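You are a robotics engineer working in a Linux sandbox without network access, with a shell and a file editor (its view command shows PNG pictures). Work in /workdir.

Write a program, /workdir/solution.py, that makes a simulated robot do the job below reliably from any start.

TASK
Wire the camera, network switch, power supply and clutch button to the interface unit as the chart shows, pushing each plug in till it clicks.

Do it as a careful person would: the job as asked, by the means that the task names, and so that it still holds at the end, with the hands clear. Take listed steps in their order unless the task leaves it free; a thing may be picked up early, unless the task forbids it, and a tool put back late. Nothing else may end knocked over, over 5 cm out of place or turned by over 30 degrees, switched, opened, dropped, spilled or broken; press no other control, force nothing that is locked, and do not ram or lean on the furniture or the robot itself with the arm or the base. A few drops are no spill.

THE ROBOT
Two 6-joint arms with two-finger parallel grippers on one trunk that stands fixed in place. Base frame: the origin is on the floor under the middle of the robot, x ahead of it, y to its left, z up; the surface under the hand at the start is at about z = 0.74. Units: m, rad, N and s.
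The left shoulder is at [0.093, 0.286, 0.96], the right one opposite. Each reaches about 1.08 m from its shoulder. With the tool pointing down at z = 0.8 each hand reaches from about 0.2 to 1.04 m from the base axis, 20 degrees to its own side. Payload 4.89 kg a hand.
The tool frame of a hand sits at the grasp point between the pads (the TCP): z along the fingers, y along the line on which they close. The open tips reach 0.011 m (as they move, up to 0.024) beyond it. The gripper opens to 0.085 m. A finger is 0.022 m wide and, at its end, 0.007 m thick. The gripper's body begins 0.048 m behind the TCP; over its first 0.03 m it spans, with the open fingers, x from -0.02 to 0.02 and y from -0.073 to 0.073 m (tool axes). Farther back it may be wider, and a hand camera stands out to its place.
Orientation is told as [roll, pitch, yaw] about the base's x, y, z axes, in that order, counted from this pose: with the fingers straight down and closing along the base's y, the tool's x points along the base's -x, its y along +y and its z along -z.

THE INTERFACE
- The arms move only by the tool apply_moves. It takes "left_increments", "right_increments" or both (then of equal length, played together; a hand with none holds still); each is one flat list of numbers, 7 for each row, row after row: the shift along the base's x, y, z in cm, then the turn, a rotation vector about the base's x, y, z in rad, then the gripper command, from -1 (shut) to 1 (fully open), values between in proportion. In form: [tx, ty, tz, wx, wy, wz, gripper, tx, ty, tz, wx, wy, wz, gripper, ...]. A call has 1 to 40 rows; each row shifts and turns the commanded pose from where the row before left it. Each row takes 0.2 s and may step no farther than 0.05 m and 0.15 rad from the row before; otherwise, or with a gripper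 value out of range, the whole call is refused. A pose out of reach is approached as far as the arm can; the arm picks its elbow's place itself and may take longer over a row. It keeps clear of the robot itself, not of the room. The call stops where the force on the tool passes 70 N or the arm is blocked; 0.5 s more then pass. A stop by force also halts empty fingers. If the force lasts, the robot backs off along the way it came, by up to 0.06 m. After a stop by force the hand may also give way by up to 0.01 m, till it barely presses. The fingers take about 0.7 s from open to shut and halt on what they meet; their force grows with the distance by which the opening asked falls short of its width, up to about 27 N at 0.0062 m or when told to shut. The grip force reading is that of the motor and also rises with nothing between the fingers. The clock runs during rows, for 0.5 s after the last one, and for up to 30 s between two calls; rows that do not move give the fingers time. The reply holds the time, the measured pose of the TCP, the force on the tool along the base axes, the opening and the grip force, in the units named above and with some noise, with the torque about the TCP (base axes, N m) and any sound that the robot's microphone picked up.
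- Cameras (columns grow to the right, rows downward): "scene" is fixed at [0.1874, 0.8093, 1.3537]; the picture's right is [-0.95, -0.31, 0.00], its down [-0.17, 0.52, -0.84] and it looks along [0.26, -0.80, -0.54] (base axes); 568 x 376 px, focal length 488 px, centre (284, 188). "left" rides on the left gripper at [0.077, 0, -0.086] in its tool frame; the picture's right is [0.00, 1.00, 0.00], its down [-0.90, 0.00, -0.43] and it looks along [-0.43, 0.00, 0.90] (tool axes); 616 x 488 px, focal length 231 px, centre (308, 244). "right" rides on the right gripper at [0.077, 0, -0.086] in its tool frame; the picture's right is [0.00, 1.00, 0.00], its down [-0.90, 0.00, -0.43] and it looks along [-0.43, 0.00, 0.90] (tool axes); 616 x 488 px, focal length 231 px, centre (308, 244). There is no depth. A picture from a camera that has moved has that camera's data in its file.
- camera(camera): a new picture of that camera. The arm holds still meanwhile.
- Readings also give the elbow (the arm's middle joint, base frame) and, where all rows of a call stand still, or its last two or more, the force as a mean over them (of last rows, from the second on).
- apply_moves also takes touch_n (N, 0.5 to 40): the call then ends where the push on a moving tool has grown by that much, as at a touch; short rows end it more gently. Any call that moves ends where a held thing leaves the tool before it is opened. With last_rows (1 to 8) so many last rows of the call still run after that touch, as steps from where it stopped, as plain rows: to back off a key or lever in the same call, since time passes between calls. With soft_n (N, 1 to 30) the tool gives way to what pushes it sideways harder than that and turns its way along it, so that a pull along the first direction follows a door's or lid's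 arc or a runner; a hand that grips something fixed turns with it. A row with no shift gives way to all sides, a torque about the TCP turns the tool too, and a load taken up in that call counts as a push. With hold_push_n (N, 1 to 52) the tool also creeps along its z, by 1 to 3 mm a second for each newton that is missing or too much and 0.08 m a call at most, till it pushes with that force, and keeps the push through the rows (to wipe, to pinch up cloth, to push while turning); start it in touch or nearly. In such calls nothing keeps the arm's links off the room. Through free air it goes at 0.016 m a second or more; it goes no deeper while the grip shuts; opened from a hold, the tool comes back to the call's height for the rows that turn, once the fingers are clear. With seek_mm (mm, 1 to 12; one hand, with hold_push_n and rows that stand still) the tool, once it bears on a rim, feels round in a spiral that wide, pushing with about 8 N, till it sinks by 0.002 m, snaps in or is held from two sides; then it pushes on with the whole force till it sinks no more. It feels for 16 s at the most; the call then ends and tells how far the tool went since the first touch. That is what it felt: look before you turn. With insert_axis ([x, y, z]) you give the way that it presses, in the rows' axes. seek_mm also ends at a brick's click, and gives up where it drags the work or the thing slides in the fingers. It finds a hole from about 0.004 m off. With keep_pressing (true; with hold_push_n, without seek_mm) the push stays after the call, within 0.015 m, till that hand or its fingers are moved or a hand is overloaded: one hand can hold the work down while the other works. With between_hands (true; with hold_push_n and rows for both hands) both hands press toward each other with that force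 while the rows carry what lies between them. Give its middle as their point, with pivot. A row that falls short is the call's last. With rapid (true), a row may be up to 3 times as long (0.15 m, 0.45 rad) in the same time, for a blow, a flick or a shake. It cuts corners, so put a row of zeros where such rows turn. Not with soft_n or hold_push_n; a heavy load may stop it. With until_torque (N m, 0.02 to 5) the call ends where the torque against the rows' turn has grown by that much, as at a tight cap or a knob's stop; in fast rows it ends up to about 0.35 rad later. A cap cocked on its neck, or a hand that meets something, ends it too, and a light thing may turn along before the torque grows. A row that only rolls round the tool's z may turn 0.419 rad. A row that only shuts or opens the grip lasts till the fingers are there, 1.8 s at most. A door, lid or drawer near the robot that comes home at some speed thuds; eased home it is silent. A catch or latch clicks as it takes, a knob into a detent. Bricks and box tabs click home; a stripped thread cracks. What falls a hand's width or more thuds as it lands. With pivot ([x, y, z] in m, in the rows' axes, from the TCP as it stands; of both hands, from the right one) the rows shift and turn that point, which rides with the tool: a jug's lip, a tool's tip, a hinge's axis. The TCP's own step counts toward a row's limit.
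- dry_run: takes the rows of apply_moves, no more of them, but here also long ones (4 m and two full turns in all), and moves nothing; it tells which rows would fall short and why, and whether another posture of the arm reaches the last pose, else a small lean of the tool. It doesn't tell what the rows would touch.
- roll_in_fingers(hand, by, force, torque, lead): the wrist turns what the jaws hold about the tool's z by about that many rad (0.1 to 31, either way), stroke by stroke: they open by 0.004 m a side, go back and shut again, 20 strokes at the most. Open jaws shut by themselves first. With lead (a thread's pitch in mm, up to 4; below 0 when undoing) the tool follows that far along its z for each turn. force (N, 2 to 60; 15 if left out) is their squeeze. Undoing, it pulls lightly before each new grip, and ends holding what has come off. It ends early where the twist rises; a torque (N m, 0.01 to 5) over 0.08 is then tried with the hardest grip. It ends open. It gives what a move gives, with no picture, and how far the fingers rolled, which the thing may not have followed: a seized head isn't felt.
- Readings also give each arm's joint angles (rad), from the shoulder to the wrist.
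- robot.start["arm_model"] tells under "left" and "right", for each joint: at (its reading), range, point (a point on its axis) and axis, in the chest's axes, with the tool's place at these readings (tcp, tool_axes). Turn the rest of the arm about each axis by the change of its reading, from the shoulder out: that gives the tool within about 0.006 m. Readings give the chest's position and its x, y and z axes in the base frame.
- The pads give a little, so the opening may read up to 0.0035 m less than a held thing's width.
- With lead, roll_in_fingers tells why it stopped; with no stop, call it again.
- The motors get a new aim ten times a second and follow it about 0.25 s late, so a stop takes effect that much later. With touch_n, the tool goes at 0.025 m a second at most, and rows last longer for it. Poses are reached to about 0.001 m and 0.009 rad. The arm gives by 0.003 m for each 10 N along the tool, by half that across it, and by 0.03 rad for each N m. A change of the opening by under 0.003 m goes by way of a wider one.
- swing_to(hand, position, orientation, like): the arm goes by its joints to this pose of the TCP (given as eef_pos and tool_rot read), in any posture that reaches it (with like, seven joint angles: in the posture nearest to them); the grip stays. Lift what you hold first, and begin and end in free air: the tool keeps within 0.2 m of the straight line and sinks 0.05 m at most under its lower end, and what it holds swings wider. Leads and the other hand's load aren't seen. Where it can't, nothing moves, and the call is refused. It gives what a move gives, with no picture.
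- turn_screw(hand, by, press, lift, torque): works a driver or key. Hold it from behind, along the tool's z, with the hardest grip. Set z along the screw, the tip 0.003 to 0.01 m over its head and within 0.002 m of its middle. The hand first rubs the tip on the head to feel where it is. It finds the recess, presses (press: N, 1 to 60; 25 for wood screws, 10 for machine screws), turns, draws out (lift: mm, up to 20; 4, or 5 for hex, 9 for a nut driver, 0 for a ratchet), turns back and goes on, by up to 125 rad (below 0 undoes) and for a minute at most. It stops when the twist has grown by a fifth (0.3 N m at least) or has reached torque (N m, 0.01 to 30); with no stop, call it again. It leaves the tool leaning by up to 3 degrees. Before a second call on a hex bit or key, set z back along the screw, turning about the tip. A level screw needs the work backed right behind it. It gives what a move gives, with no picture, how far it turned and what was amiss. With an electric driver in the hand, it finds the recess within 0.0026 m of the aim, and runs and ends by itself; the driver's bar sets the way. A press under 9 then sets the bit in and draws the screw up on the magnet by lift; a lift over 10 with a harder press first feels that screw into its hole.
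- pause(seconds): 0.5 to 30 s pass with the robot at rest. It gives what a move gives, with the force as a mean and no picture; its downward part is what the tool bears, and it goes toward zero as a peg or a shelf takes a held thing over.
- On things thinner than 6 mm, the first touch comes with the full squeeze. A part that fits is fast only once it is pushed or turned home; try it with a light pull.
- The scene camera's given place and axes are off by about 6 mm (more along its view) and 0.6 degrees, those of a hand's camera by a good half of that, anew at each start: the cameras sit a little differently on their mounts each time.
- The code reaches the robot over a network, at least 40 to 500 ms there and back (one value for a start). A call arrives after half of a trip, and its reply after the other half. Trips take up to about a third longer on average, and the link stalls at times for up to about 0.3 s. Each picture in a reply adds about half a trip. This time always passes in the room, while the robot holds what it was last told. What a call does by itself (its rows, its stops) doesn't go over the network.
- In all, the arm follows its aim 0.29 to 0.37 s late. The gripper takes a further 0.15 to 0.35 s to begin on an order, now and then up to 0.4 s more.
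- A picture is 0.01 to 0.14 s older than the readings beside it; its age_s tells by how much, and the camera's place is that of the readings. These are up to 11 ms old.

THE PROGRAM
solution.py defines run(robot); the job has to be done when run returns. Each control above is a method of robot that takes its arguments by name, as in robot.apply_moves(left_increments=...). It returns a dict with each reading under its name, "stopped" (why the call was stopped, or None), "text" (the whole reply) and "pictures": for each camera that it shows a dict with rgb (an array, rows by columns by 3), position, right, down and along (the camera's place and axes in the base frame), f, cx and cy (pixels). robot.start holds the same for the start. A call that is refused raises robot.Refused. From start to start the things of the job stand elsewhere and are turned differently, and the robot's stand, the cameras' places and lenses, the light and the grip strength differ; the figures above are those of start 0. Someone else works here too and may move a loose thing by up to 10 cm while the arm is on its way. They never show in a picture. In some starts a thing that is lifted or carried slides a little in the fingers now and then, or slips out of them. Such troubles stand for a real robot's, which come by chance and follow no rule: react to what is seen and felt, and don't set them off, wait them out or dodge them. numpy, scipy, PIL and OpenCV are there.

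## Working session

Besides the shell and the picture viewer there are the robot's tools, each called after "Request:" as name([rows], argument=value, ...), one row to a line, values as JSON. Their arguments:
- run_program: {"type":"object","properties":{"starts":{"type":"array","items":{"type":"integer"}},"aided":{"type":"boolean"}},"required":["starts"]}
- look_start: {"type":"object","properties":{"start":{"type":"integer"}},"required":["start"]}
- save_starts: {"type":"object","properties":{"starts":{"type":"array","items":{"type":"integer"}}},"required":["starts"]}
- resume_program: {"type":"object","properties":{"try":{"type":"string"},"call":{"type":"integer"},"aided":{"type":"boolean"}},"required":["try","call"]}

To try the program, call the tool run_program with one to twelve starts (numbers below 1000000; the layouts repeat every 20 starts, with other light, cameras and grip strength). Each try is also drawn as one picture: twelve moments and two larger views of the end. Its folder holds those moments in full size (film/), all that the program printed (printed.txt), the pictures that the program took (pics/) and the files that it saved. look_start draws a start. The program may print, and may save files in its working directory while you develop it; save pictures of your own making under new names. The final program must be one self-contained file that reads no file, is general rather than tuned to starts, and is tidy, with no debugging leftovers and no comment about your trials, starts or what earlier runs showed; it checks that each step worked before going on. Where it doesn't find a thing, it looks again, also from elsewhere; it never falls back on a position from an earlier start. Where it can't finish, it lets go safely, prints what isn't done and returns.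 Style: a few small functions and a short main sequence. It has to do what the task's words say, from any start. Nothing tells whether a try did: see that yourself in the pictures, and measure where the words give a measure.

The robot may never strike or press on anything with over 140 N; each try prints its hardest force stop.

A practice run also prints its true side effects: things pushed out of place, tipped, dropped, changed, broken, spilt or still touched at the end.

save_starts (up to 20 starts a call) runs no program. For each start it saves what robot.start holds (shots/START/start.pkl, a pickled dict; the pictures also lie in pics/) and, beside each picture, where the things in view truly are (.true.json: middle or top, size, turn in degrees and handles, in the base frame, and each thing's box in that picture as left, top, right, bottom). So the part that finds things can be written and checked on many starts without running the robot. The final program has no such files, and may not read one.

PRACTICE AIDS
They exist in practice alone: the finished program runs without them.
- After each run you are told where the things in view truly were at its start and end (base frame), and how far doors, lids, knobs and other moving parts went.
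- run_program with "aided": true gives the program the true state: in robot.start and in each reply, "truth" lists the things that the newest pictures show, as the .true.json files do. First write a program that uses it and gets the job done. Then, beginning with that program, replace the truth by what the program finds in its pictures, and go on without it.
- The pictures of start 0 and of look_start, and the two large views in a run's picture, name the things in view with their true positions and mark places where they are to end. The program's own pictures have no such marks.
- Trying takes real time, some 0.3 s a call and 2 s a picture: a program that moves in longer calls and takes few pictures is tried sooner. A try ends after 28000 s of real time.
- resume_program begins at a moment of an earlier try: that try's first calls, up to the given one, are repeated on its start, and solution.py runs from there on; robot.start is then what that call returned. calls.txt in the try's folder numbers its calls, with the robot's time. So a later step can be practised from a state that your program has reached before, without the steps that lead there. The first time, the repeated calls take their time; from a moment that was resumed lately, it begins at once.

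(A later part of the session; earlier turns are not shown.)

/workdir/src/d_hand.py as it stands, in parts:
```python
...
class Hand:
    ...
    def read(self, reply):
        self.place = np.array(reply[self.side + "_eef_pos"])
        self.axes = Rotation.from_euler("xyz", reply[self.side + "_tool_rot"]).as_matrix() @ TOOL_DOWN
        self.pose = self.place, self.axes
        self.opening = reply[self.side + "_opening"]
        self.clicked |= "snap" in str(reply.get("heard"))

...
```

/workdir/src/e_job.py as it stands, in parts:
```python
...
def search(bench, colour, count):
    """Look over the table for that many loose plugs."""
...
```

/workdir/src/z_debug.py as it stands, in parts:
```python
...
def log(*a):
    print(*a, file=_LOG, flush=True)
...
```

View /workdir/v/a.png

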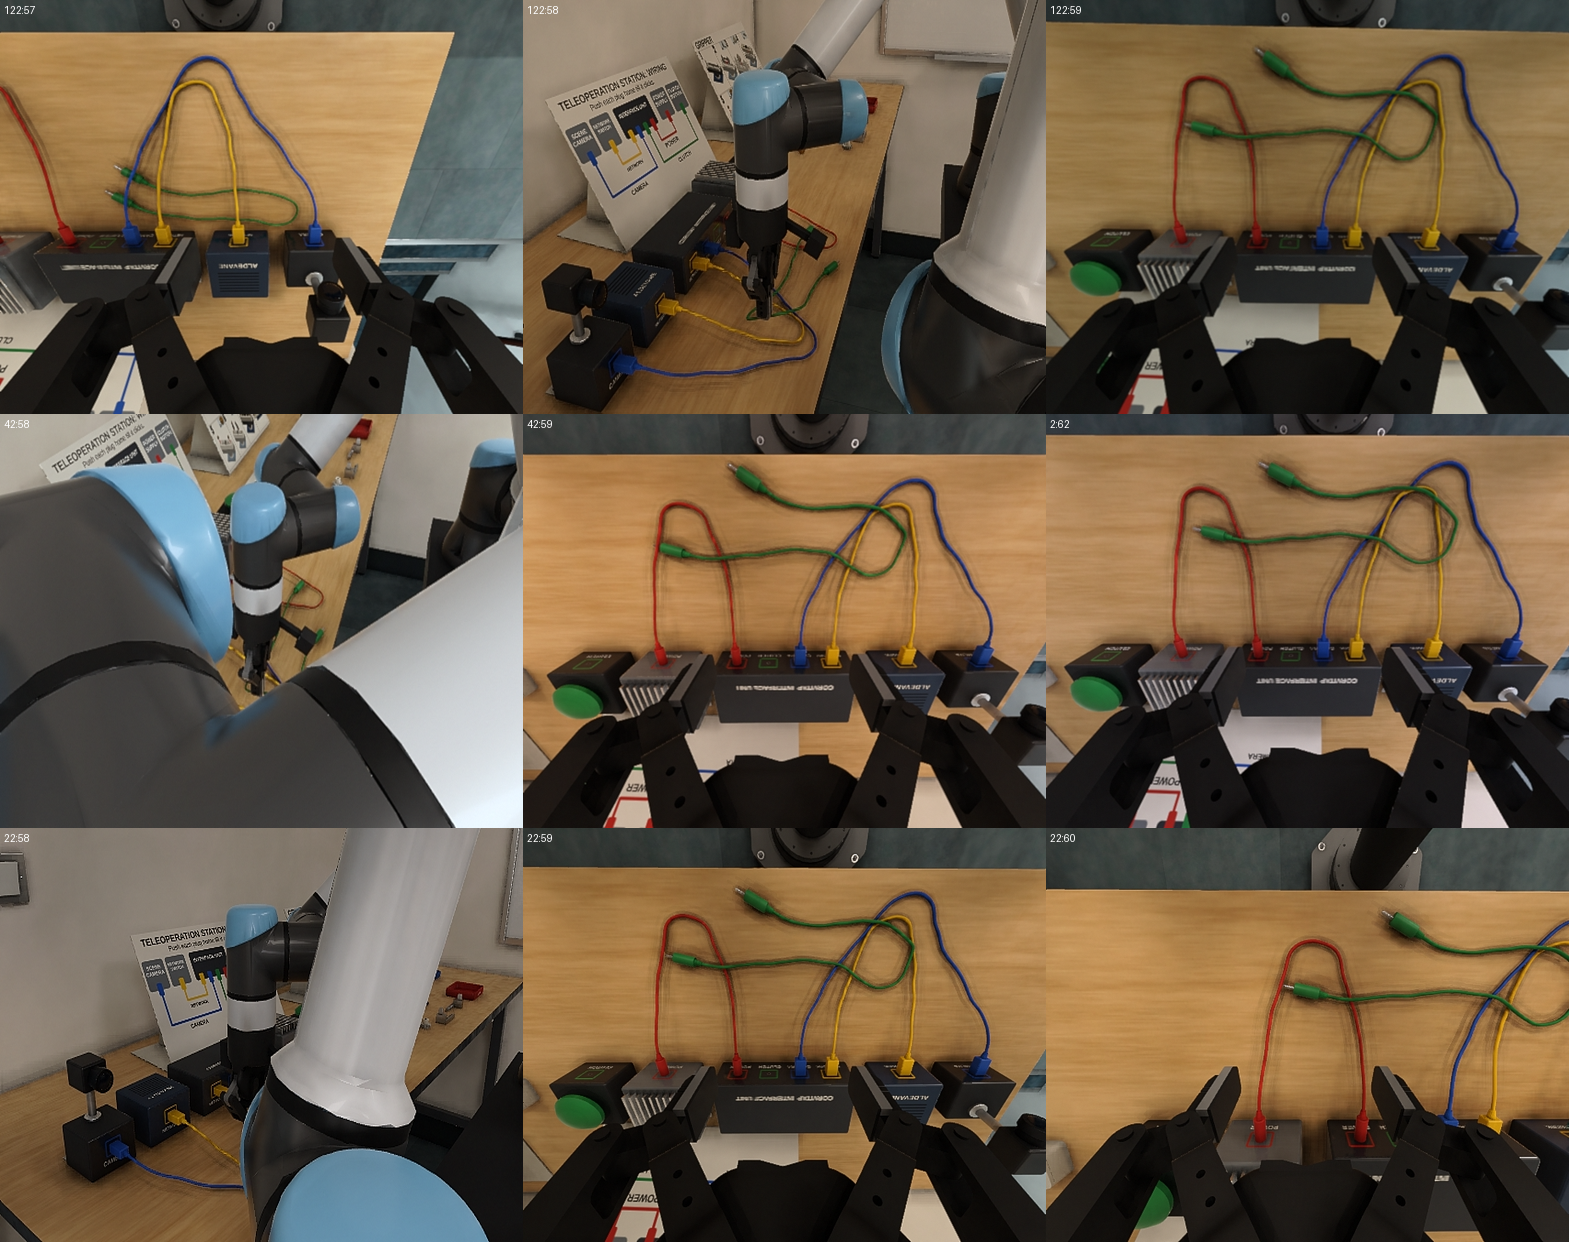

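```bash
cd /workdir; cat tools/landing.py; cat tools/brief.py; ls runs | sed 's/_start.*//' | uniq -c | tr '\n' ' '
```

```text
import glob, re, numpy as np
R = []
for f in sorted(glob.glob('/workdir/runs/02[4-8]_*/log.txt') + glob.glob('/workdir/runs/03*/log.txt')):
    L = open(f).read().split('\n')
    for i, l in enumerate(L):
        m = re.match(r'===== found (\w+) (\d) of (\d)', l)
        if m: need = m.groups()
        m = re.search(r'\] 4 0 \((-?[\d.]+), array\(\[\s*(\S+?)\s*,\s*(\S+?)\s*,.*?\]\), np.float64\((\S+)\)\)', l)
        if m:
            j = next(k for k in range(i, len(L)) if L[k].startswith('-- moved'))
            if 'True' not in L[j]: continue
            e = next((k for k in range(j, len(L)) if L[k].startswith('===== found')), None)
            if e is None or L[e].split()[2] != need[0]: continue
            ps = [np.array([float(x) for x in q.groups()]) for s in L[j:e] for q in [re.match(r'  \?survey \w+ at \[\s*(\S+)\s+(\S+)\s+\S+\s*\] yaw (\S+)', s)] if q]
            if not ps: continue
            loose, x, y, yaw = map(float, m.groups())
            if loose >= 1 or loose == 0: loose = 0.03 + 0.006 * loose
            p = min(ps, key=lambda p: np.hypot(p[0] - x, p[1] - y)); d = p[:2] - [x, y]
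            nxt = next((s for s in L[e + 1:] if s.startswith('===== (')), '')
            R.append((int(need[2]), loose, d @ [np.cos(yaw), np.sin(yaw)], d @ [-np.sin(yaw), np.cos(yaw)], 'BLOCKED' in nxt))
R = np.array(R); np.set_printoptions(precision=3, suppress=True)
for n in (1, 2):
    for lo, hi in ((-1, 0), (0, 0.045), (0.045, 0.3)):
        s = R[(R[:, 0] == n) & (R[:, 1] > lo) & (R[:, 1] <= hi)]
        if len(s): print(n, lo, hi, len(s), 'ahead', np.percentile(s[:, 2], [10, 50, 90]), 'aside', np.percentile(abs(s[:, 3]), [50, 90]), 'blocked', s[:, 4].mean().round(2))
"""one line per colour: B blocked, P pick, ok/x insertion, t tilt, d drag, L lift, R reel, ! failed"""
import sys, re, glob
for d in sorted(glob.glob(f'/workdir/runs/{sys.argv[1]}_start*'), key=lambda d: int(d.split('start')[1])):
    out, pic, col, kind = [], 0, None, 'd'
    for l in open(d + '/log.txt'):
        m = re.search(r'PIC(\d+)', l)
        if m: pic = m.group(1)
        if l.startswith('===== found'):
            w = l.split(); kind = 'd'
            if w[2] != col: col = w[2]; out.append('|' + col[0].upper() + ':')
            if w[3] != w[5]: out.append(f'lost{pic}')
        elif l.startswith('====='): out.append(('B' if 'BLOCKED' in l else 'Pr' if re.search(r'0\.(2|12) *\]', l) else 'P') + ('u' if 'unit' in l else 'd') + pic); kind = 'd'
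        elif l.startswith('-- traced'): kind = 'R' if 'socket' in l else 'L'
        elif l.startswith('-- moved'): out.append(kind + ('' if 'True' in l else '!'))
        elif l.startswith('-- no way'): out.append(kind + '0')
        elif l.startswith('-- tipped'): out.append('TIP' + l.split()[-1][3:])
        elif l.startswith('-- corner'): out.append('COR' + l.split()[-1][3:])
        elif l.startswith('-- regrip'): out.append('rg' + l.split()[2] + ':' + l.split()[-1][3:])
        elif l.startswith('-- reseat'): out.append('RESEAT')
        elif l.startswith('depth'): out.append(('t' if 'tilted' in l else '') + ('ok' if 'snap' in l else 'x'))
        elif l.startswith('#') and ('left the' in l or 'stopped in' in l and 'touch_n' not in l and 'hold_push' not in l): out.append('STOP' + l.split()[0])
        elif l.startswith('#') and 'pop' in l: out.append('POP' + l.split()[0])
        elif l.startswith('#') and 'out of reach' in l: out.append('OOR' + l.split()[0])
        elif l.startswith('inspect') and float(l.split(')')[1].split()[0]) < 0.7: out.append('low' + l.split(')')[1].split()[0])
    print(d.split('start')[1], ' '.join(out))
      1 003       1 004       1 005       1 006       1 007       1 008       1 009       1 010       1 011       3 012       1 013       3 014       4 015       1 016      12 017      12 018       1 019       1 020      12 021       1 022       1 023       8 024      12 025      12 026       8 027       8 028       6 029      10 030       6 031       6 032      12 033       4 034 
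```

```bash
cd /workdir; for r in 025 028 029 030; do echo "## $r"; python3 tools/brief.py $r 2>/dev/null | cut -c1-220; done
```

```text
## 025
40 |Y: Pu21 ok Bd25 d Pd28 ok |B: Pu32 ok Pd36 ok |R: L Pu44 ok Pd48 ok |G: L Pu56 ok Pd60 ok
41 |Y: Pru21 x tok Pd25 ok |B: Pu29 ok Pd33 ok |R: Pu37 ok Pd41 ok |G: L Bu49 d Bu52 d0 Bd53 d Pu56 ok Pd60 ok
44 |Y: Pu21 ok Pd25 ok |B: Pu29 ok Pd33 ok |R: L Pu41 ok Pd45 ok |G: L Pu53 ok Pd57 ok
46 OOR#21 |Y: Pu21 ok Bd25 d Pd28 ok |B: Pu32 ok Pd36 ok |R: Bu40 d0 Pd41 ok Bu45 d Pu48 ok |G: L Pu56 ok Pd60 ok
48 |Y: Bu21 d Bu24 d Pu27 ok Bd31 d Pd34 ok |B: Pu38 ok Pd42 ok |R: L Pu50 ok Pd54 ok |G: L Pu62 ok Pd66 ok
49 |Y: Pru21 ok Bd25 d Bd28 d! R Pd33 ok |B: Pu37 ok Pd41 ok |R: L Pu49 x tx tok Pd53 ok |G: L Pu61 ok Pd65 ok
51 |Y: Pru21 ok Pd25 ok |B: L0 L0 Pu33 x tx L0 L0 Pu41 COR222 rg0.5:185 ok Pd45 ok |R: L Pu53 ok Pd57 ok |G: L Bu65 d Pu68 ok Pd72 ok
52 |Y: Pru21 STOP#58 Bu24 d Pu27 ok Pd31 ok |B: Pu35 ok Pd39 ok |R: L Pu47 ok Pd51 ok |G: L Pu59 ok Pd63 ok
53 |Y: Pru21 ok Pd25 ok |B: Pu29 ok Pd33 ok |R: L Pu41 ok Pd45 ok |G: L Bu53 d Pu56 ok Bd60 d Pd63 ok
56 OOR#21 |Y: Pru21 ok Bd25 d Pd28 ok |B: Pu32 ok Bd36 d Pd39 ok |R: L Pu47 ok Pd51 ok |G: L Bu59 d Pu62 ok Bd66 d Bd69 d Pd72 ok
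58 |Y: Pu21 ok Bd25 d Bd28 d Pd31 ok |B: Pu35 Bu38 d Pu41 ok Pd45 ok |R: L Pu53 ok Pd57 ok |G: L Pu65 ok Pd69 ok
59 |Y: Pu21 ok Bd25 d Pd28 ok |B: Pu32 ok Pd36 ok |R: L Pu44 ok Pd48 ok |G: L Bu56 d Pu59 ok Pd63 ok
## 028
11 |Y: L0 L Bu27 d Pu30 ok Bd34 d Pd37 ok |B: Pu41 ok Pd45 ok |R: L Bu53 d lost58 Pu59 ok lost65 R lost71 R! Pd75 ok |G: L Pu83 ok Bd87 d Pd90 ok
22 |Y: L Bu25 d Pu28 ok Bd32 d Pd35 ok |B: Pu39 ok Pd43 ok |R: L Pu51 ok Pd55 ok |G: L Pu63 ok Pd67 ok
31 |Y: L0 L Bu27 d Pu30 ok Bd34 d Pd37 ok |B: Pu41 ok Pd45 ok |R: L Bu53 d Pu56 ok Bd60 d Pd63 ok |G: L Pu71 ok Bd75 d Pd78 ok
42 |Y: L Bu25 d Pu28 ok Pd32 ok |B: Pu36 ok Pd40 ok |R: L Pu48 ok Pd52 ok |G: L Pu60 ok Pd64 ok
51 |Y: L0 L0 Pru25 ok Pd29 ok |B: L0 L0 Pu37 x tx tx tok Pd41 ok |R: L Pu49 ok Pd53 ok |G: L Pu61 ok Pd65 ok
71 |Y: L0 L Bu27 d Pu30 ok Bd34 d Pd37 ok |B: Pu41 ok Pd45 ok |R: L Bu53 d Pu56 ok Bd60 d Pd63 ok |G: L Pu71 ok Bd75 d Pd78 ok
82 |Y: L Bu25 d Pu28 ok Pd32 ok |B: Pu36 ok Pd40 ok |R: L Pu48 ok Pd52 ok |G: L Pu60 ok Pd64 ok
91 |Y: L0 L Bu27 d! Bd29 d Bu32 L Pu37 ok Bd41 d Pd44 ok |B: Pu48 ok Pd52 ok |R: L Bu60 d Pu63 ok lost69 R! lost75 R! lost81 R! |G: L Pu89 ok Pd93 ok |R: lost102 R! lost108 R! lost114 R0 lost122 R! lost128 R0 lost133 R0 
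## 029
60 |Y: Pu21 ok Bd25 d Pd28 OOR#103 OOR#104 lost34 R! Bd38 d0 R! Bd42 d! R! |B: Pu47 ok Pd51 OOR#213 lost57 R lost63 R lost69 R lost75 R lost81 R lost87 R0 lost92 R0 lost97 R0 |R: L Pu104 ok Bd108 d Pd111 lost117 R POP#50
61 |Y: Pru21 ok Pd25 OOR#82 Bd32 d0 R Pd36 ok |B: Pu40 ok Pd44 OOR#183 Bd51 d0 R Pd55 ok |R: Pu59 ok Pd63 OOR#279 Bd70 d0 R Pd74 ok |G: L Pu82 ok Pd86 OOR#402 OOR#403 OOR#406 lost92 R Pd96 ok
63 |Y: Pu21 ok Pd25 OOR#99 lost31 R Bd35 d0 R Pd39 Bd42 d Pd45 ok |B: Pu49 ok Pd53 OOR#250 Bd60 d0 R Bd64 d Pd67 ok |R: L Pu75 ok Pd79 OOR#422 OOR#423 lost85 R Bd89 d Pd92 ok |G: L Pu100 ok Pd104 OOR#566 OOR#567 lost110 
64 |Y: Pu21 ok Pd25 lost31 R POP#114 Pd35 Bd38 d Pd41 TIP139 lost46
65 |Y: Pu21 x tx tx tx tok Pd25 lost31 R! Pd35 ok |B: Pu39 ok lost45 POP#190 R Pd49 OOR#209 lost55 R0 lost60 R0 lost65 R0 |R: L Pu72 ok Pd76 lost82 R Pd86 ok |G: L Pu94 ok Pd98 lost104 R lost110 R lost116 R lost122 R los
66 OOR#21 |Y: Pu21 ok Bd25 d Pd28 OOR#102 Bd35 d Pd38 ok |B: Bu42 d Pu45 ok Pd49 OOR#222 Bd56 d0 R R Pd64 TIP139 Pd67 COR214 rg0.5:192 x tx tx tx tx Pd71 ok |R: L0 L0 Bu79 d0 Bd80 d0 L0 L0 L Pu90 ok Pd94 OOR#466 lost100 
## 030
11 |Y: L0 L0 Pru25 ok Pd29 ok |B: L0 L0 Bu37 d0 Bd38 d L0 L0 Pu45 x tx tok Pd49 ok |R: L Bu57 d0 Pd58 ok Bu62 d Pu65 ok |G: L Pu73 x tok Pd77 ok
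45 |Y: Pu21 ok Pd25 ok |B: L Pu33 x tok Bd37 d Bd40 d Bd43 d Pd46 ok |R: L Pu54 ok Pd58 ok |G: L Pu66 ok Pd70 ok
81 |Y: Pru21 ok Pd25 ok |B: Pu29 ok Pd33 ok |R: L0 L0 Pu41 ok Pd45 ok |G: L Bu53 d Bu56 L Bu61 d! Pd63 ok Pu67 ok
85 |Y: Pu21 ok Pd25 ok |B: L Pu33 ok Bd37 d Bd40 d Bd43 d Pd46 COR209 rg0.5:064 rg-0.5:152 rg0.75:001 rg-0.75: Pd49 ok |R: L Pu57 ok Pd61 ok |G: L0 L Pu71 ok Pd75 ok
86 OOR#21 |Y: Pu21 ok Bd25 d Pd28 ok |B: L Pu36 ok Bd40 d Pd43 ok |R: L0 L0 Bu51 d L Pu58 ok Pd62 ok |G: L Pu70 ok Pd74 ok
87 |Y: Pu21 ok Pd25 ok |B: Pu29 ok Pd33 ok |R: L Pu41 ok Pd45 ok |G: L Pu53 ok Pd57 ok
88 |Y: Bu21 d Bu24 d Pu27 ok Bd31 d Pd34 ok |B: Pu38 ok Bd42 d Pd45 ok |R: L Pu53 ok Pd57 ok |G: L Pu65 ok Pd69 ok
91 |Y: L Pu25 x tok Pd29 ok |B: Bu33 d Pu36 ok Pd40 ok |R: L Pu48 ok Pd52 ok |G: L Pu60 ok Bd64 d Pd67 ok
97 |Y: Pu21 ok Bd25 d Pd28 ok |B: Pu32 ok Pd36 ok |R: L0 L Bu46 d0 Pd47 ok Pu51 ok |G: L Pu59 x tx tok Pd63 ok
99 |Y: Pu21 ok Bd25 d Pd28 ok |B: Pu32 ok Pd36 ok |R: L Pu44 ok Pd48 ok |G: L Pu56 ok Pd60 ok
```

```bash
cd /workdir; cat > tools/liftland.py <<'EOF'
"""where the plugs of a lifted lead land, relative to the row's face and the laying line"""
import glob, re, sys, numpy as np
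R = []
pats = sys.argv[1:] or ['024', '025', '027', '028', '030', '034']
for f in sorted(sum([glob.glob(f'/workdir/runs/{p}_*/log.txt') for p in pats], [])):
    L = open(f).read().split('\n'); face = None
    for i, l in enumerate(L):
        if l.startswith('STATE') and face is None:
            st = eval(l.split(' ', 2)[2]); face, y0 = np.mean(list(st['sockets'].values()), 0)[:2]
        m = re.match(r'===== found (\w+) (\d) of (\d)', l)
        if m: need = m.groups()
        m = re.search(r'^-- drag (\w+) \[\s*(\S+)\s+(\S+).*?\] \[\s*(\S+).*\] 1 4 (\S+)', l)
        if m:
            j = next(k for k in range(i, len(L)) if L[k].startswith('-- moved'))
            if 'True' not in L[j]: continue
            e = next((k for k in range(j, len(L)) if L[k].startswith('===== found')), None)
            ps = [np.array([float(x) for x in q.groups()]) for s in L[j:e] for q in [re.match(r'  \?survey \w+ at \[\s*(\S+)\s+(\S+)\s+\S+\s*\] yaw (\S+)', s)] if q]
            nxt = next((s for s in L[e + 1:] if s.startswith('===== (')), '')
            ps = sorted(ps, key=lambda p: p[0])[:2]
            if len(ps) < 2: print('LOST', f); continue
            tw = 1 if need[0] in ('blue', 'yellow') else -1
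            R.append((f.split('/')[-2], need[0], face, float(m.group(5)), max(face - .18, .325) - face, ps[0][0] - face, ps[1][0] - face, tw * (ps[0][1] - y0), tw * (ps[1][1] - y0), ps[0][2], ps[1][2], 'BLOCKED' in nxt))
for c in ('yellow', 'blue', 'red', 'green'):
    print(c)
    for r in sorted([r for r in R if r[1] == c], key=lambda r: r[5]):
        print(f'  {r[0]:13s} face {r[2]:.3f} off {r[3]:.3f} line {r[4]:.3f} x {r[5]:.3f} {r[6]:.3f} y {r[7]:.3f} {r[8]:.3f} yaw {r[9]:4.0f} {r[10]:4.0f}', 'B' * r[11])
EOF
python3 tools/liftland.py
```

```text
yellow
  030_start91   face 0.665 off 0.092 line -0.180 x -0.273 -0.206 y -0.103 0.216 yaw -102   96 
  027_start72   face 0.564 off 0.052 line -0.180 x -0.236 -0.138 y 0.060 0.085 yaw  107  107 
  028_start91   face 0.665 off 0.005 line -0.180 x -0.222 -0.143 y 0.037 0.016 yaw   97   91 
  027_start78   face 0.565 off 0.005 line -0.180 x -0.219 -0.121 y 0.037 0.014 yaw   92   90 B
  034_start22   face 0.616 off 0.005 line -0.180 x -0.217 -0.133 y 0.042 0.018 yaw   92   96 B
  034_start122  face 0.615 off 0.005 line -0.180 x -0.217 -0.131 y 0.041 0.015 yaw   91   94 B
  027_start67   face 0.515 off 0.005 line -0.180 x -0.217 -0.129 y 0.039 0.012 yaw   92   88 
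  034_start42   face 0.615 off 0.005 line -0.180 x -0.217 -0.133 y 0.041 0.017 yaw   93   95 B
  027_start62   face 0.615 off 0.005 line -0.180 x -0.215 -0.132 y 0.041 0.017 yaw   92   94 B
  028_start42   face 0.615 off 0.005 line -0.180 x -0.214 -0.131 y 0.041 0.018 yaw   91   92 B
  028_start82   face 0.615 off 0.005 line -0.180 x -0.214 -0.131 y 0.039 0.014 yaw   90   95 B
  027_start69   face 0.565 off 0.005 line -0.180 x -0.212 -0.095 y 0.040 0.011 yaw   90   83 
  034_start2    face 0.615 off 0.005 line -0.180 x -0.210 -0.132 y 0.042 0.019 yaw   88   96 B
  028_start22   face 0.615 off 0.005 line -0.180 x -0.209 -0.132 y 0.041 0.017 yaw   87   97 B
  028_start71   face 0.665 off 0.052 line -0.180 x -0.191 -0.123 y 0.105 0.037 yaw   93   87 B
  028_start31   face 0.665 off 0.052 line -0.180 x -0.191 -0.124 y 0.106 0.042 yaw   93   85 B
  028_start11   face 0.666 off 0.052 line -0.180 x -0.191 -0.123 y 0.105 0.039 yaw   93   85 B
  028_start91   face 0.665 off 0.052 line -0.180 x -0.190 -0.126 y 0.103 0.042 yaw   90   85 B
  027_start76   face 0.465 off 0.016 line -0.140 x -0.185 -0.155 y 0.040 0.063 yaw   91   94 
  027_start77   face 0.615 off 0.005 line -0.180 x -0.171 -0.135 y 0.037 0.018 yaw   80   95 
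  027_start76   face 0.465 off 0.008 line -0.140 x -0.156 -0.082 y 0.037 0.002 yaw  106   99 
blue
  024_start11   face 0.666 off 0.046 line -0.180 x -0.219 -0.193 y 0.029 0.092 yaw  111   90 B
  030_start86   face 0.516 off 0.002 line -0.180 x -0.213 -0.177 y 0.008 0.039 yaw   81   82 
  027_start69   face 0.565 off 0.002 line -0.180 x -0.204 -0.117 y 0.030 -0.001 yaw   92   90 B
  027_start77   face 0.615 off 0.002 line -0.180 x -0.201 -0.137 y 0.031 0.002 yaw   96   95 B
  027_start72   face 0.564 off 0.002 line -0.180 x -0.197 -0.167 y 0.031 0.024 yaw   90   92 B
  030_start45   face 0.616 off 0.002 line -0.180 x -0.193 -0.145 y 0.030 0.002 yaw   88   96 
  030_start85   face 0.615 off 0.002 line -0.180 x -0.191 -0.137 y 0.030 0.002 yaw   89   92 
  027_start78   face 0.565 off 0.002 line -0.180 x -0.185 -0.141 y 0.026 -0.000 yaw   87   97 B
  027_start76   face 0.465 off 0.002 line -0.140 x -0.181 -0.164 y -0.000 0.027 yaw   77   84 B
  027_start62   face 0.615 off 0.002 line -0.180 x -0.166 -0.133 y 0.027 0.004 yaw   78   97 B
  027_start67   face 0.515 off 0.002 line -0.180 x -0.163 -0.133 y 0.035 -0.005 yaw   85   96 B
red
  025_start58   face 0.565 off 0.121 line -0.180 x -0.264 -0.183 y 0.029 -0.093 yaw -112  172 
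  025_start48   face 0.515 off 0.071 line -0.180 x -0.263 -0.195 y -0.001 0.154 yaw -115  -94 
  030_start91   face 0.665 off 0.013 line -0.180 x -0.248 -0.146 y 0.029 0.038 yaw  -87  -92 
  030_start87   face 0.515 off 0.011 line -0.180 x -0.246 -0.199 y 0.012 0.062 yaw  -94  -87 
  030_start45   face 0.616 off 0.037 line -0.180 x -0.240 -0.162 y 0.025 0.073 yaw  -82  -87 
  027_start78   face 0.565 off 0.047 line -0.180 x -0.240 -0.173 y 0.013 0.071 yaw -103  -85 B
  025_start40   face 0.565 off 0.025 line -0.180 x -0.237 -0.157 y 0.022 0.057 yaw  -80  -82 
  030_start88   face 0.515 off 0.002 line -0.180 x -0.236 -0.194 y 0.016 0.049 yaw  -87  -90 
  027_start67   face 0.515 off 0.002 line -0.180 x -0.234 -0.189 y 0.019 0.054 yaw  -86  -90 B
  028_start82   face 0.615 off 0.025 line -0.180 x -0.232 -0.165 y 0.026 0.055 yaw  -82  -86 
  027_start72   face 0.564 off 0.002 line -0.180 x -0.231 -0.162 y 0.005 0.033 yaw  -81  -92 B
  027_start62   face 0.615 off 0.025 line -0.180 x -0.229 -0.159 y 0.028 0.057 yaw  -83  -85 B
  030_start99   face 0.615 off 0.023 line -0.180 x -0.221 -0.189 y -0.135 0.069 yaw  119  -91 
  030_start85   face 0.615 off 0.013 line -0.180 x -0.221 -0.149 y 0.026 0.040 yaw  -80  -89 
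  030_start86   face 0.516 off 0.013 line -0.180 x -0.214 -0.141 y 0.036 0.038 yaw  -89  -90 
  034_start122  face 0.615 off 0.002 line -0.180 x -0.213 -0.138 y 0.030 0.020 yaw  -88  -94 
  025_start51   face 0.665 off 0.002 line -0.180 x -0.212 -0.142 y 0.029 0.013 yaw  -90 -102 
  025_start53   face 0.615 off 0.002 line -0.180 x -0.210 -0.104 y 0.032 0.014 yaw  -88  -81 
  030_start11   face 0.666 off 0.002 line -0.180 x -0.209 -0.120 y 0.032 0.011 yaw  -91  -88 B
  027_start71   face 0.665 off 0.002 line -0.180 x -0.209 -0.125 y 0.034 0.017 yaw  -88  -94 B
  027_start69   face 0.565 off 0.002 line -0.180 x -0.209 -0.133 y 0.030 0.017 yaw  -89  -90 B
  027_start77   face 0.615 off 0.011 line -0.180 x -0.207 -0.121 y 0.052 0.011 yaw  -92  -91 B
  025_start44   face 0.565 off 0.002 line -0.180 x -0.206 -0.136 y 0.030 0.019 yaw  -90  -93 
  030_start97   face 0.616 off 0.121 line -0.180 x -0.205 -0.109 y 0.217 -0.021 yaw  -86  -46 B
  034_start42   face 0.615 off 0.002 line -0.180 x -0.205 -0.137 y 0.034 0.020 yaw  -89  -94 
  025_start49   face 0.565 off 0.002 line -0.180 x -0.204 -0.138 y 0.031 0.018 yaw  -88  -93 
  025_start52   face 0.565 off 0.002 line -0.180 x -0.204 -0.136 y 0.031 0.018 yaw  -87  -93 
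  028_start42   face 0.615 off 0.002 line -0.180 x -0.204 -0.143 y 0.033 0.019 yaw  -89  -93 
  028_start22   face 0.615 off 0.002 line -0.180 x -0.203 -0.140 y 0.033 0.018 yaw  -89  -92 
  025_start56   face 0.465 off 0.002 line -0.140 x -0.203 -0.166 y 0.014 0.048 yaw  -90  -91 
  028_start51   face 0.665 off 0.002 line -0.180 x -0.199 -0.133 y 0.032 0.019 yaw  -85  -89 
  028_start11   face 0.666 off 0.035 line -0.180 x -0.198 -0.121 y 0.084 0.007 yaw  -93  -88 B
  034_start22   face 0.616 off 0.002 line -0.180 x -0.196 -0.139 y 0.029 0.014 yaw  -86  -95 
  034_start2    face 0.615 off 0.002 line -0.180 x -0.191 -0.139 y 0.034 0.019 yaw  -87  -92 
  028_start71   face 0.665 off 0.035 line -0.180 x -0.188 -0.123 y 0.045 -0.011 yaw  -85  -76 B
  025_start59   face 0.615 off 0.023 line -0.180 x -0.186 -0.127 y 0.069 0.011 yaw  -89  -92 
  028_start31   face 0.665 off 0.035 line -0.180 x -0.183 -0.124 y 0.046 -0.005 yaw  -88  -71 B
  028_start91   face 0.665 off 0.035 line -0.180 x -0.168 -0.123 y 0.085 0.012 yaw  -90  -93 B
  027_start76   face 0.465 off 0.011 line -0.140 x -0.123 -0.088 y 0.053 0.012 yaw  -87  -87 B
green
  034_start42   face 0.615 off 0.075 line -0.180 x -0.260 -0.175 y 0.045 0.162 yaw -121 -106 
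  028_start22   face 0.615 off 0.075 line -0.180 x -0.252 -0.176 y 0.034 0.145 yaw -116 -100 
  034_start22   face 0.616 off 0.075 line -0.180 x -0.249 -0.178 y 0.038 0.145 yaw -118 -103 
  034_start122  face 0.615 off 0.075 line -0.180 x -0.248 -0.171 y 0.041 0.146 yaw -122 -103 
  028_start42   face 0.615 off 0.075 line -0.180 x -0.248 -0.173 y 0.041 0.147 yaw -119 -102 
  034_start2    face 0.615 off 0.063 line -0.180 x -0.247 -0.181 y 0.033 0.128 yaw -114 -103 
  027_start62   face 0.615 off 0.063 line -0.180 x -0.239 -0.171 y 0.035 0.125 yaw -113 -101 
  027_start72   face 0.564 off 0.003 line -0.180 x -0.236 -0.172 y 0.029 0.033 yaw -109 -111 
  027_start78   face 0.565 off 0.039 line -0.180 x -0.235 -0.185 y 0.034 0.103 yaw  -78  -87 B
  025_start52   face 0.565 off 0.015 line -0.180 x -0.233 -0.177 y 0.034 0.058 yaw -112 -103 
  027_start67   face 0.515 off 0.003 line -0.180 x -0.232 -0.184 y 0.036 0.033 yaw  -94  -91 
  030_start85   face 0.615 off 0.003 line -0.180 x -0.226 -0.161 y -0.007 0.032 yaw  -68  -87 
  030_start81   face 0.515 off 0.003 line -0.180 x -0.224 -0.221 y 0.023 -0.056 yaw  -88  -92 B
  028_start82   face 0.615 off 0.063 line -0.180 x -0.223 -0.172 y 0.042 0.134 yaw -117 -101 
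  025_start44   face 0.565 off 0.015 line -0.180 x -0.223 -0.148 y 0.039 0.027 yaw  -88  -96 
  025_start41   face 0.515 off 0.003 line -0.180 x -0.222 -0.222 y -0.032 0.019 yaw  -87  -81 B
  030_start87   face 0.515 off 0.003 line -0.180 x -0.221 -0.181 y 0.036 0.034 yaw  -90  -92 
  025_start51   face 0.665 off 0.003 line -0.180 x -0.221 -0.139 y 0.028 0.050 yaw  -89  -82 B
  028_start51   face 0.665 off 0.003 line -0.180 x -0.211 -0.148 y 0.016 0.022 yaw  -72  -92 
  025_start59   face 0.615 off 0.027 line -0.180 x -0.211 -0.157 y 0.042 0.067 yaw  -79  -92 B
  028_start11   face 0.666 off 0.045 line -0.180 x -0.207 -0.148 y 0.108 -0.024 yaw  -89 -118 
  025_start40   face 0.565 off 0.003 line -0.180 x -0.206 -0.135 y 0.037 0.014 yaw  -93  -89 
  030_start99   face 0.615 off 0.009 line -0.180 x -0.204 -0.167 y 0.053 0.026 yaw  -93  -94 
  030_start88   face 0.515 off 0.003 line -0.180 x -0.202 -0.126 y 0.041 0.012 yaw  -90  -94 
  025_start49   face 0.565 off 0.003 line -0.180 x -0.201 -0.139 y 0.028 0.017 yaw -110 -111 
  025_start58   face 0.565 off 0.015 line -0.180 x -0.200 -0.158 y 0.044 0.040 yaw  -90  -92 
  028_start71   face 0.665 off 0.045 line -0.180 x -0.198 -0.127 y 0.117 -0.008 yaw  -90 -104 
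  027_start69   face 0.565 off 0.003 line -0.180 x -0.197 -0.131 y 0.030 0.014 yaw -108 -110 
  025_start48   face 0.515 off 0.003 line -0.180 x -0.196 -0.130 y 0.038 0.016 yaw  -89  -94 
  030_start86   face 0.516 off 0.003 line -0.180 x -0.196 -0.134 y 0.025 0.010 yaw  -98  -87 
  025_start46   face 0.515 off 0.003 line -0.180 x -0.196 -0.134 y 0.033 0.012 yaw -102  -93 
  027_start71   face 0.665 off 0.003 line -0.180 x -0.195 -0.110 y 0.029 0.013 yaw  -68  -96 
  028_start31   face 0.665 off 0.045 line -0.180 x -0.193 -0.130 y 0.116 -0.010 yaw  -89 -104 
  030_start11   face 0.666 off 0.003 line -0.180 x -0.193 -0.136 y 0.035 0.013 yaw  -89  -95 
  025_start53   face 0.615 off 0.015 line -0.180 x -0.192 -0.167 y 0.046 0.062 yaw -106 -103 B
  030_start97   face 0.616 off 0.057 line -0.180 x -0.192 -0.126 y 0.131 -0.007 yaw  -88 -104 
  027_start77   face 0.615 off 0.057 line -0.180 x -0.190 -0.132 y 0.119 -0.005 yaw  -88 -105 
  030_start45   face 0.616 off 0.003 line -0.180 x -0.182 -0.131 y 0.039 0.010 yaw  -99  -93 
  030_start91   face 0.665 off 0.033 line -0.180 x -0.181 -0.142 y 0.077 -0.015 yaw  -90 -116 
  028_start91   face 0.665 off 0.045 line -0.180 x -0.177 -0.137 y 0.103 -0.026 yaw  -92 -114 
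  030_start81   face 0.515 off 0.033 line -0.180 x -0.174 -0.131 y 0.052 -0.027 yaw -114 -130 B
  027_start76   face 0.465 off 0.027 line -0.140 x -0.173 -0.108 y 0.036 0.089 yaw -101 -102 B
  025_start56   face 0.465 off 0.027 line -0.140 x -0.158 -0.112 y 0.045 0.075 yaw -101 -110 B
```

```bash
cd /workdir; cat > tools/swing.py <<'EOF'
"""how far the other plug moves when one end of an unanchored lead is shifted or plugged in"""
import glob, re, sys, numpy as np
np.set_printoptions(precision=3, suppress=True)
mode = sys.argv[1]
pats = sys.argv[2:] or ['024', '025', '027', '028', '030', '034']
def plugs(lines):
    return [np.array([float(x) for x in q.groups()]) for s in lines for q in [re.match(r'  \?survey \w+ at \[\s*(\S+)\s+(\S+)\s+\S+\s*\] yaw (\S+)', s)] if q]
R = []
for f in sorted(sum([glob.glob(f'/workdir/runs/{p}_*/log.txt') for p in pats], [])):
    T = open(f).read(); blocks = T.split('\nSTATE')[1:]
    if not blocks: continue
    st = eval(blocks[0].split('\n')[0].split(' ', 2)[2]); face, y0 = np.mean(list(st['sockets'].values()), 0)[:2]
    for a, b in zip(blocks, blocks[1:]):
        m = re.search(r'===== found (\w+) 2 of 2', a); mb = re.search(r'===== found (\w+) (\d) of (\d)', b)
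        if not m or not mb or mb.group(1) != m.group(1): continue
        before, after = plugs(a.split('\n'))[:2], plugs(b.split('\n'))
        ab = re.findall(r'\?above \w+ at \[\s*(\S+)\s+(\S+)\s+\S+\s*\] yaw (\S+)', a)
        if not ab: continue
        me = np.array([float(x) for x in ab[-1]]); other = max(before, key=lambda p: np.hypot(*(p - me)[:2]))
        o = np.array([face, y0, 0]); name = f.split('/')[-2]
        s = re.findall(r'\] 4 0 \((-?[\d.]+), array\(\[\s*(\S+?)\s*,\s*(\S+?)\s*,.*?\]\), np.float64\((\S+)\)\)', a)
        if mode == 'shift' and s and '-- moved True' in a:
            loose, x, y, yaw = map(float, s[-1])
            if loose >= 1 or loose == 0: loose = 0.03 + 0.006 * loose
            new = max(after, key=lambda p: np.hypot(p[0] - x, p[1] - y)) if len(after) > 1 else np.full(3, np.nan)
            R.append((new[0] - face if new[0] == new[0] else -1, f"{name:13s} {m.group(1):6s} loose {loose:6.3f} me {(me - o)[:2]} {me[2]:4.0f} -> {np.array([x, y]) - o[:2]} turn {(np.degrees(yaw) - me[2] + 180) % 360 - 180:4.0f} | other {(other - o)[:2]} -> {(new - o)[:2]} moved {np.hypot(*(new - other)[:2]):.3f}"))
        if mode == 'plug' and mb.group(3) == '1':
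            new = after[0] if after else np.full(3, np.nan); end = re.findall(r"===== \('\w+', '(\w+)'", a)[-1]
            R.append((new[0] - face if new[0] == new[0] else -1, f"{name:13s} {m.group(1):6s} {end:6s} me {(me - o)[:2]} {me[2]:4.0f} | other {(other - o)[:2]} -> {(new - o)[:2]} moved {np.hypot(*(new - other)[:2]):.3f}"))
print(len(R))
for r in sorted(R): print(r[1])
EOF
python3 tools/swing.py shift; python3 tools/swing.py plug | (head -30; grep device)
```

```text
53
028_start11   red    loose  0.138 me [-0.122 -0.008]  -85 -> [-0.1  -0.09] turn   -7 | other [-0.198 -0.084] -> [nan nan] moved nan
028_start91   red    loose  0.174 me [-0.124 -0.013]  -90 -> [-0.1  -0.09] turn   -2 | other [-0.168 -0.085] -> [-0.299  0.059] moved 0.195
027_start78   green  loose  0.030 me [-0.186 -0.102]  -87 -> [-0.13 -0.15] turn   -5 | other [-0.235 -0.034] -> [-0.26  -0.072] moved 0.046
030_start11   blue   loose -0.012 me [-0.255 -0.065] -117 -> [-0.22 -0.11] turn   25 | other [-0.249 -0.034] -> [-0.255 -0.03 ] moved 0.007
027_start67   red    loose -0.012 me [-0.189 -0.054]  -90 -> [-0.15 -0.1 ] turn   -2 | other [-0.234 -0.019] -> [-0.242 -0.032] moved 0.015
027_start76   green  loose  0.042 me [-0.11  -0.089]  -94 -> [-0.14 -0.24] turn    2 | other [-0.173 -0.036] -> [-0.235 -0.092] moved 0.083
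027_start72   red    loose -0.012 me [-0.162 -0.033]  -92 -> [-0.13 -0.08] turn    0 | other [-0.231 -0.005] -> [-0.234 -0.009] moved 0.005
025_start58   blue   loose  0.030 me [-0.201 -0.063]  104 -> [-0.14 -0.07] turn  -12 | other [-0.234 -0.075] -> [-0.234 -0.074] moved 0.001
027_start78   yellow loose  0.030 me [-0.121  0.014]   91 -> [-0.23  0.25] turn    1 | other [-0.219  0.037] -> [-0.234  0.031] moved 0.016
030_start86   red    loose -0.012 me [-0.206  0.069]  -47 -> [-0.16  0.03] turn    1 | other [-0.238  0.05 ] -> [-0.233  0.049] moved 0.004
025_start51   green  loose  0.042 me [-0.139 -0.05 ]  -82 -> [-0.12 -0.1 ] turn   13 | other [-0.221 -0.028] -> [-0.227 -0.034] moved 0.008
034_start22   yellow loose  0.030 me [-0.134  0.018]   96 -> [-0.14  0.09] turn   -4 | other [-0.217  0.042] -> [-0.221  0.044] moved 0.004
034_start122  yellow loose  0.030 me [-0.131  0.015]   95 -> [-0.14  0.09] turn   -3 | other [-0.217  0.041] -> [-0.221  0.044] moved 0.005
034_start42   yellow loose  0.030 me [-0.133  0.018]   95 -> [-0.14  0.09] turn   -3 | other [-0.217  0.041] -> [-0.221  0.044] moved 0.005
027_start62   yellow loose  0.030 me [-0.132  0.017]   94 -> [-0.14  0.09] turn   -2 | other [-0.215  0.041] -> [-0.219  0.045] moved 0.005
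028_start82   yellow loose  0.030 me [-0.132  0.014]   95 -> [-0.14  0.09] turn   -3 | other [-0.214  0.039] -> [-0.219  0.042] moved 0.006
028_start42   yellow loose  0.030 me [-0.131  0.018]   93 -> [-0.14  0.09] turn   -1 | other [-0.214  0.041] -> [-0.218  0.045] moved 0.006
025_start59   green  loose  0.042 me [-0.157 -0.067]  -91 -> [-0.1  -0.13] turn   22 | other [-0.211 -0.042] -> [-0.217 -0.045] moved 0.006
028_start31   red    loose  0.114 me [-0.124  0.005]  -70 -> [-0.1  -0.08] turn    1 | other [-0.183 -0.046] -> [-0.216 -0.079] moved 0.047
028_start71   red    loose  0.114 me [-0.123  0.011]  -74 -> [-0.11 -0.07] turn    5 | other [-0.188 -0.045] -> [-0.216 -0.072] moved 0.039
028_start22   yellow loose  0.030 me [-0.133  0.017]   97 -> [-0.14  0.09] turn   -5 | other [-0.209  0.041] -> [-0.213  0.045] moved 0.005
034_start2    yellow loose  0.030 me [-0.132  0.019]   95 -> [-0.14  0.09] turn   -3 | other [-0.21   0.042] -> [-0.213  0.046] moved 0.005
027_start71   red    loose -0.012 me [-0.126 -0.018]  -90 -> [-0.12 -0.08] turn   -2 | other [-0.209 -0.034] -> [-0.213 -0.034] moved 0.004
027_start69   red    loose -0.012 me [-0.133 -0.018]  -89 -> [-0.11 -0.07] turn   -3 | other [-0.209 -0.03 ] -> [-0.21  -0.031] moved 0.002
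027_start77   red    loose -0.012 me [-0.122 -0.011]  -87 -> [-0.1  -0.07] turn   -5 | other [-0.207 -0.052] -> [-0.209 -0.052] moved 0.002
027_start69   blue   loose -0.012 me [-0.118 -0.001]   91 -> [-0.16  0.04] turn    1 | other [-0.204  0.03 ] -> [-0.204  0.03 ] moved 0.000
028_start11   yellow loose  0.066 me [-0.124  0.039]   86 -> [-0.18  0.19] turn    6 | other [-0.191  0.105] -> [-0.201  0.105] moved 0.011
027_start77   blue   loose -0.012 me [-0.137  0.001]   96 -> [-0.11 -0.06] turn   -4 | other [-0.201  0.031] -> [-0.2   0.03] moved 0.001
028_start31   yellow loose  0.066 me [-0.125  0.042]   86 -> [-0.17  0.19] turn    6 | other [-0.191  0.106] -> [-0.198  0.108] moved 0.007
027_start72   blue   loose  0.030 me [-0.167  0.025]   93 -> [-0.15 -0.03] turn   -1 | other [-0.197  0.031] -> [-0.198  0.029] moved 0.003
025_start53   green  loose  0.042 me [-0.167 -0.062] -103 -> [-0.13 -0.11] turn   34 | other [-0.192 -0.046] -> [-0.197 -0.078] moved 0.032
030_start91   blue   loose  0.078 me [-0.179 -0.11 ]  124 -> [-0.18 -0.05] turn  -32 | other [-0.192 -0.131] -> [-0.196 -0.063] moved 0.068
028_start71   yellow loose  0.066 me [-0.124  0.038]   90 -> [-0.18  0.19] turn    2 | other [-0.191  0.105] -> [-0.192  0.107] moved 0.002
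027_start78   red    loose -0.012 me [-0.173 -0.072]  -85 -> [-0.13 -0.11] turn   -7 | other [-0.24  -0.013] -> [-0.191  0.116] moved 0.139
027_start76   blue   loose -0.012 me [-0.164  0.027]   85 -> [-0.11 -0.  ] turn    7 | other [-0.181 -0.   ] -> [-0.183 -0.001] moved 0.003
025_start48   yellow loose  0.030 me [-0.112  0.083]  101 -> [-0.14  0.16] turn   -9 | other [-0.141  0.068] -> [-0.182  0.107] moved 0.056
024_start8    yellow loose  0.030 me [-0.113  0.084]  101 -> [-0.14  0.16] turn   -9 | other [-0.142  0.067] -> [-0.181  0.108] moved 0.057
030_start88   yellow loose  0.030 me [-0.113  0.083]  103 -> [-0.13  0.15] turn  -11 | other [-0.141  0.062] -> [-0.177  0.101] moved 0.054
025_start41   green  loose  0.054 me [-0.139  0.005]  -95 -> [-0.19 -0.03] turn   26 | other [-0.149  0.034] -> [-0.175 -0.072] moved 0.110
027_start62   blue   loose  0.030 me [-0.133  0.003]   97 -> [-0.12 -0.05] turn   -5 | other [-0.166  0.027] -> [-0.167  0.025] moved 0.002
025_start56   green  loose  0.042 me [-0.114 -0.074] -103 -> [-0.1  -0.13] turn   11 | other [-0.158 -0.045] -> [-0.165 -0.07 ] moved 0.026
027_start67   blue   loose  0.030 me [-0.134 -0.005]   96 -> [-0.1  -0.05] turn   -4 | other [-0.163  0.035] -> [-0.163  0.036] moved 0.001
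024_start11   blue   loose  0.078 me [-0.219  0.03 ]  111 -> [-0.17  0.18] turn  -19 | other [-0.193  0.092] -> [-0.153  0.234] moved 0.147
024_start8    yellow loose  0.030 me [-0.04  -0.006]   93 -> [-0.11  0.08] turn   -1 | other [-0.089 -0.01 ] -> [-0.142  0.067] moved 0.093
025_start48   yellow loose  0.030 me [-0.039 -0.006]   94 -> [-0.11  0.08] turn   -2 | other [-0.088 -0.009] -> [-0.141  0.068] moved 0.094
030_start88   yellow loose  0.030 me [-0.039 -0.006]   93 -> [-0.11  0.08] turn   -1 | other [-0.088 -0.01 ] -> [-0.141  0.062] moved 0.089
025_start41   green  loose  0.030 me [-0.22  0.12]   86 -> [-0.11  0.15] turn    6 | other [-0.222 -0.019] -> [-0.138  0.008] moved 0.087
028_start91   yellow loose  0.102 me [-0.19   0.103]   89 -> [-0.17  0.16] turn    3 | other [-0.126  0.042] -> [-0.125  0.044] moved 0.002
025_start52   yellow loose  0.030 me [-0.059 -0.114]  120 -> [-0.15  0.03] turn  -28 | other [-0.101 -0.141] -> [-0.112 -0.138] moved 0.011
027_start62   red    loose -0.012 me [-0.159 -0.057]  -85 -> [-0.12 -0.1 ] turn   -7 | other [-0.229 -0.028] -> [-0.112  0.039] moved 0.135
030_start81   green  loose  0.090 me [-0.203 -0.037]  -75 -> [-0.14 -0.03] turn    6 | other [-0.224 -0.023] -> [-0.106 -0.074] moved 0.128
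027_start71   yellow loose  0.030 me [-0.055 -0.104]   77 -> [-0.15 -0.04] turn   15 | other [-0.1   -0.084] -> [-0.101 -0.079] moved 0.006
027_start76   red    loose -0.012 me [-0.09  -0.012]  -79 -> [-0.1  -0.13] turn  -13 | other [-0.123 -0.053] -> [-0.062  0.053] moved 0.122
182
024_start19   blue   device me [-0.198 -0.002]   91 | other [-0.246 -0.007] -> [nan nan] moved nan
028_start91   red    unit   me [-0.107 -0.084]  -94 | other [-0.299  0.059] -> [nan nan] moved nan
030_start88   blue   unit   me [-0.167 -0.156]   78 | other [-0.216 -0.146] -> [-0.271 -0.106] moved 0.068
025_start41   red    unit   me [-0.205 -0.001]  -62 | other [-0.254 -0.014] -> [-0.27  -0.062] moved 0.051
030_start87   red    unit   me [-0.199 -0.063]  -87 | other [-0.246 -0.012] -> [-0.27  -0.055] moved 0.049
024_start8    blue   device me [-0.166 -0.156]   78 | other [-0.216 -0.145] -> [-0.269 -0.134] moved 0.054
024_start6    blue   device me [-0.17  -0.051]   78 | other [-0.218 -0.04 ] -> [-0.268 -0.024] moved 0.053
030_start81   red    unit   me [-0.201  0.001]  -62 | other [-0.248 -0.011] -> [-0.267 -0.067] moved 0.059
025_start48   blue   unit   me [-0.167 -0.155]   78 | other [-0.216 -0.145] -> [-0.267 -0.109] moved 0.063
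030_start88   red    unit   me [-0.194 -0.049]  -90 | other [-0.236 -0.016] -> [-0.263 -0.059] moved 0.051
025_start58   red    unit   me [-0.167 -0.158]  -90 | other [-0.264 -0.029] -> [-0.263 -0.03 ] moved 0.000
025_start48   red    unit   me [-0.195 -0.155]  -93 | other [-0.263  0.001] -> [-0.263  0.001] moved 0.000
024_start1    blue   device me [-0.194 -0.152]  102 | other [-0.244 -0.163] -> [-0.263 -0.16 ] moved 0.020
024_start18   blue   device me [-0.19  -0.061]   91 | other [-0.235 -0.074] -> [-0.262 -0.073] moved 0.027
025_start40   red    unit   me [-0.157 -0.057]  -82 | other [-0.237 -0.022] -> [-0.261 -0.052] moved 0.038
034_start42   green  unit   me [-0.175 -0.16 ] -104 | other [-0.26  -0.045] -> [-0.26  -0.046] moved 0.001
025_start53   blue   unit   me [-0.209 -0.026]   89 | other [-0.258 -0.026] -> [-0.26  -0.024] moved 0.003
027_start78   green  unit   me [-0.13  -0.152]  -88 | other [-0.26  -0.072] -> [-0.26  -0.074] moved 0.002
030_start91   red    unit   me [-0.146 -0.039]  -92 | other [-0.248 -0.029] -> [-0.26  -0.035] moved 0.013
027_start67   red    unit   me [-0.151 -0.094]  -91 | other [-0.242 -0.032] -> [-0.259 -0.055] moved 0.029
027_start72   red    unit   me [-0.133 -0.077]  -88 | other [-0.234 -0.009] -> [-0.258 -0.036] moved 0.036
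034_start2    blue   unit   me [-0.19  -0.083]  104 | other [-0.226 -0.128] -> [-0.258 -0.108] moved 0.038
034_start122  blue   unit   me [-0.19  -0.083]  104 | other [-0.225 -0.125] -> [-0.258 -0.105] moved 0.038
034_start22   blue   unit   me [-0.19  -0.083]  104 | other [-0.226 -0.126] -> [-0.257 -0.107] moved 0.037
028_start22   blue   unit   me [-0.19  -0.082]  107 | other [-0.225 -0.127] -> [-0.257 -0.109] moved 0.037
028_start82   blue   unit   me [-0.191 -0.083]  102 | other [-0.225 -0.125] -> [-0.256 -0.105] moved 0.037
024_start12   blue   device me [-0.176 -0.023]  113 | other [-0.226 -0.061] -> [-0.256 -0.057] moved 0.030
028_start42   blue   unit   me [-0.19  -0.082]  103 | other [-0.226 -0.125] -> [-0.255 -0.107] moved 0.035
028_start82   red    unit   me [-0.164 -0.055]  -86 | other [-0.232 -0.026] -> [-0.255 -0.057] moved 0.038
024_start1    yellow device me [-0.052 -0.123]   96 | other [-0.101 -0.129] -> [-0.202 -0.083] moved 0.111
024_start16   yellow device me [-0.057 -0.056]  109 | other [-0.104 -0.073] -> [-0.186 -0.002] moved 0.108
024_start8    yellow device me [-0.144  0.16 ]  110 | other [-0.181  0.108] -> [-0.181  0.108] moved 0.000
024_start11   yellow device me [-0.055 -0.104]   77 | other [-0.1   -0.084] -> [-0.18  -0.027] moved 0.098
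024_start19   yellow device me [-0.081 -0.067]   94 | other [-0.13  -0.071] -> [-0.168 -0.044] moved 0.046
025_start46   red    device me [-0.234  0.051]  -57 | other [-0.197  0.073] -> [-0.166  0.066] moved 0.031
024_start18   yellow device me [-0.051 -0.216]   64 | other [-0.107 -0.194] -> [-0.162 -0.113] moved 0.098
024_start11   blue   device me [-0.184  0.182]  106 | other [-0.153  0.234] -> [-0.147  0.351] moved 0.117
024_start12   yellow device me [-0.162  0.104]   33 | other [-0.126 -0.116] -> [-0.126 -0.116] moved 0.000
030_start97   red    device me [-0.205 -0.217]  -86 | other [-0.109  0.021] -> [-0.116  0.007] moved 0.016
027_start78   blue   device me [-0.185  0.026]   88 | other [-0.141 -0.   ] -> [-0.113  0.02 ] moved 0.035
024_start6    yellow device me [-0.049 -0.04 ]   66 | other [-0.093 -0.02 ] -> [-0.111  0.03 ] moved 0.053
030_start11   red    device me [-0.21  -0.032]  -91 | other [-0.12  -0.011] -> [-0.11  -0.034] moved 0.025
030_start81   green  device me [-0.178 -0.05 ] -114 | other [-0.131  0.027] -> [-0.108 -0.001] moved 0.037
```

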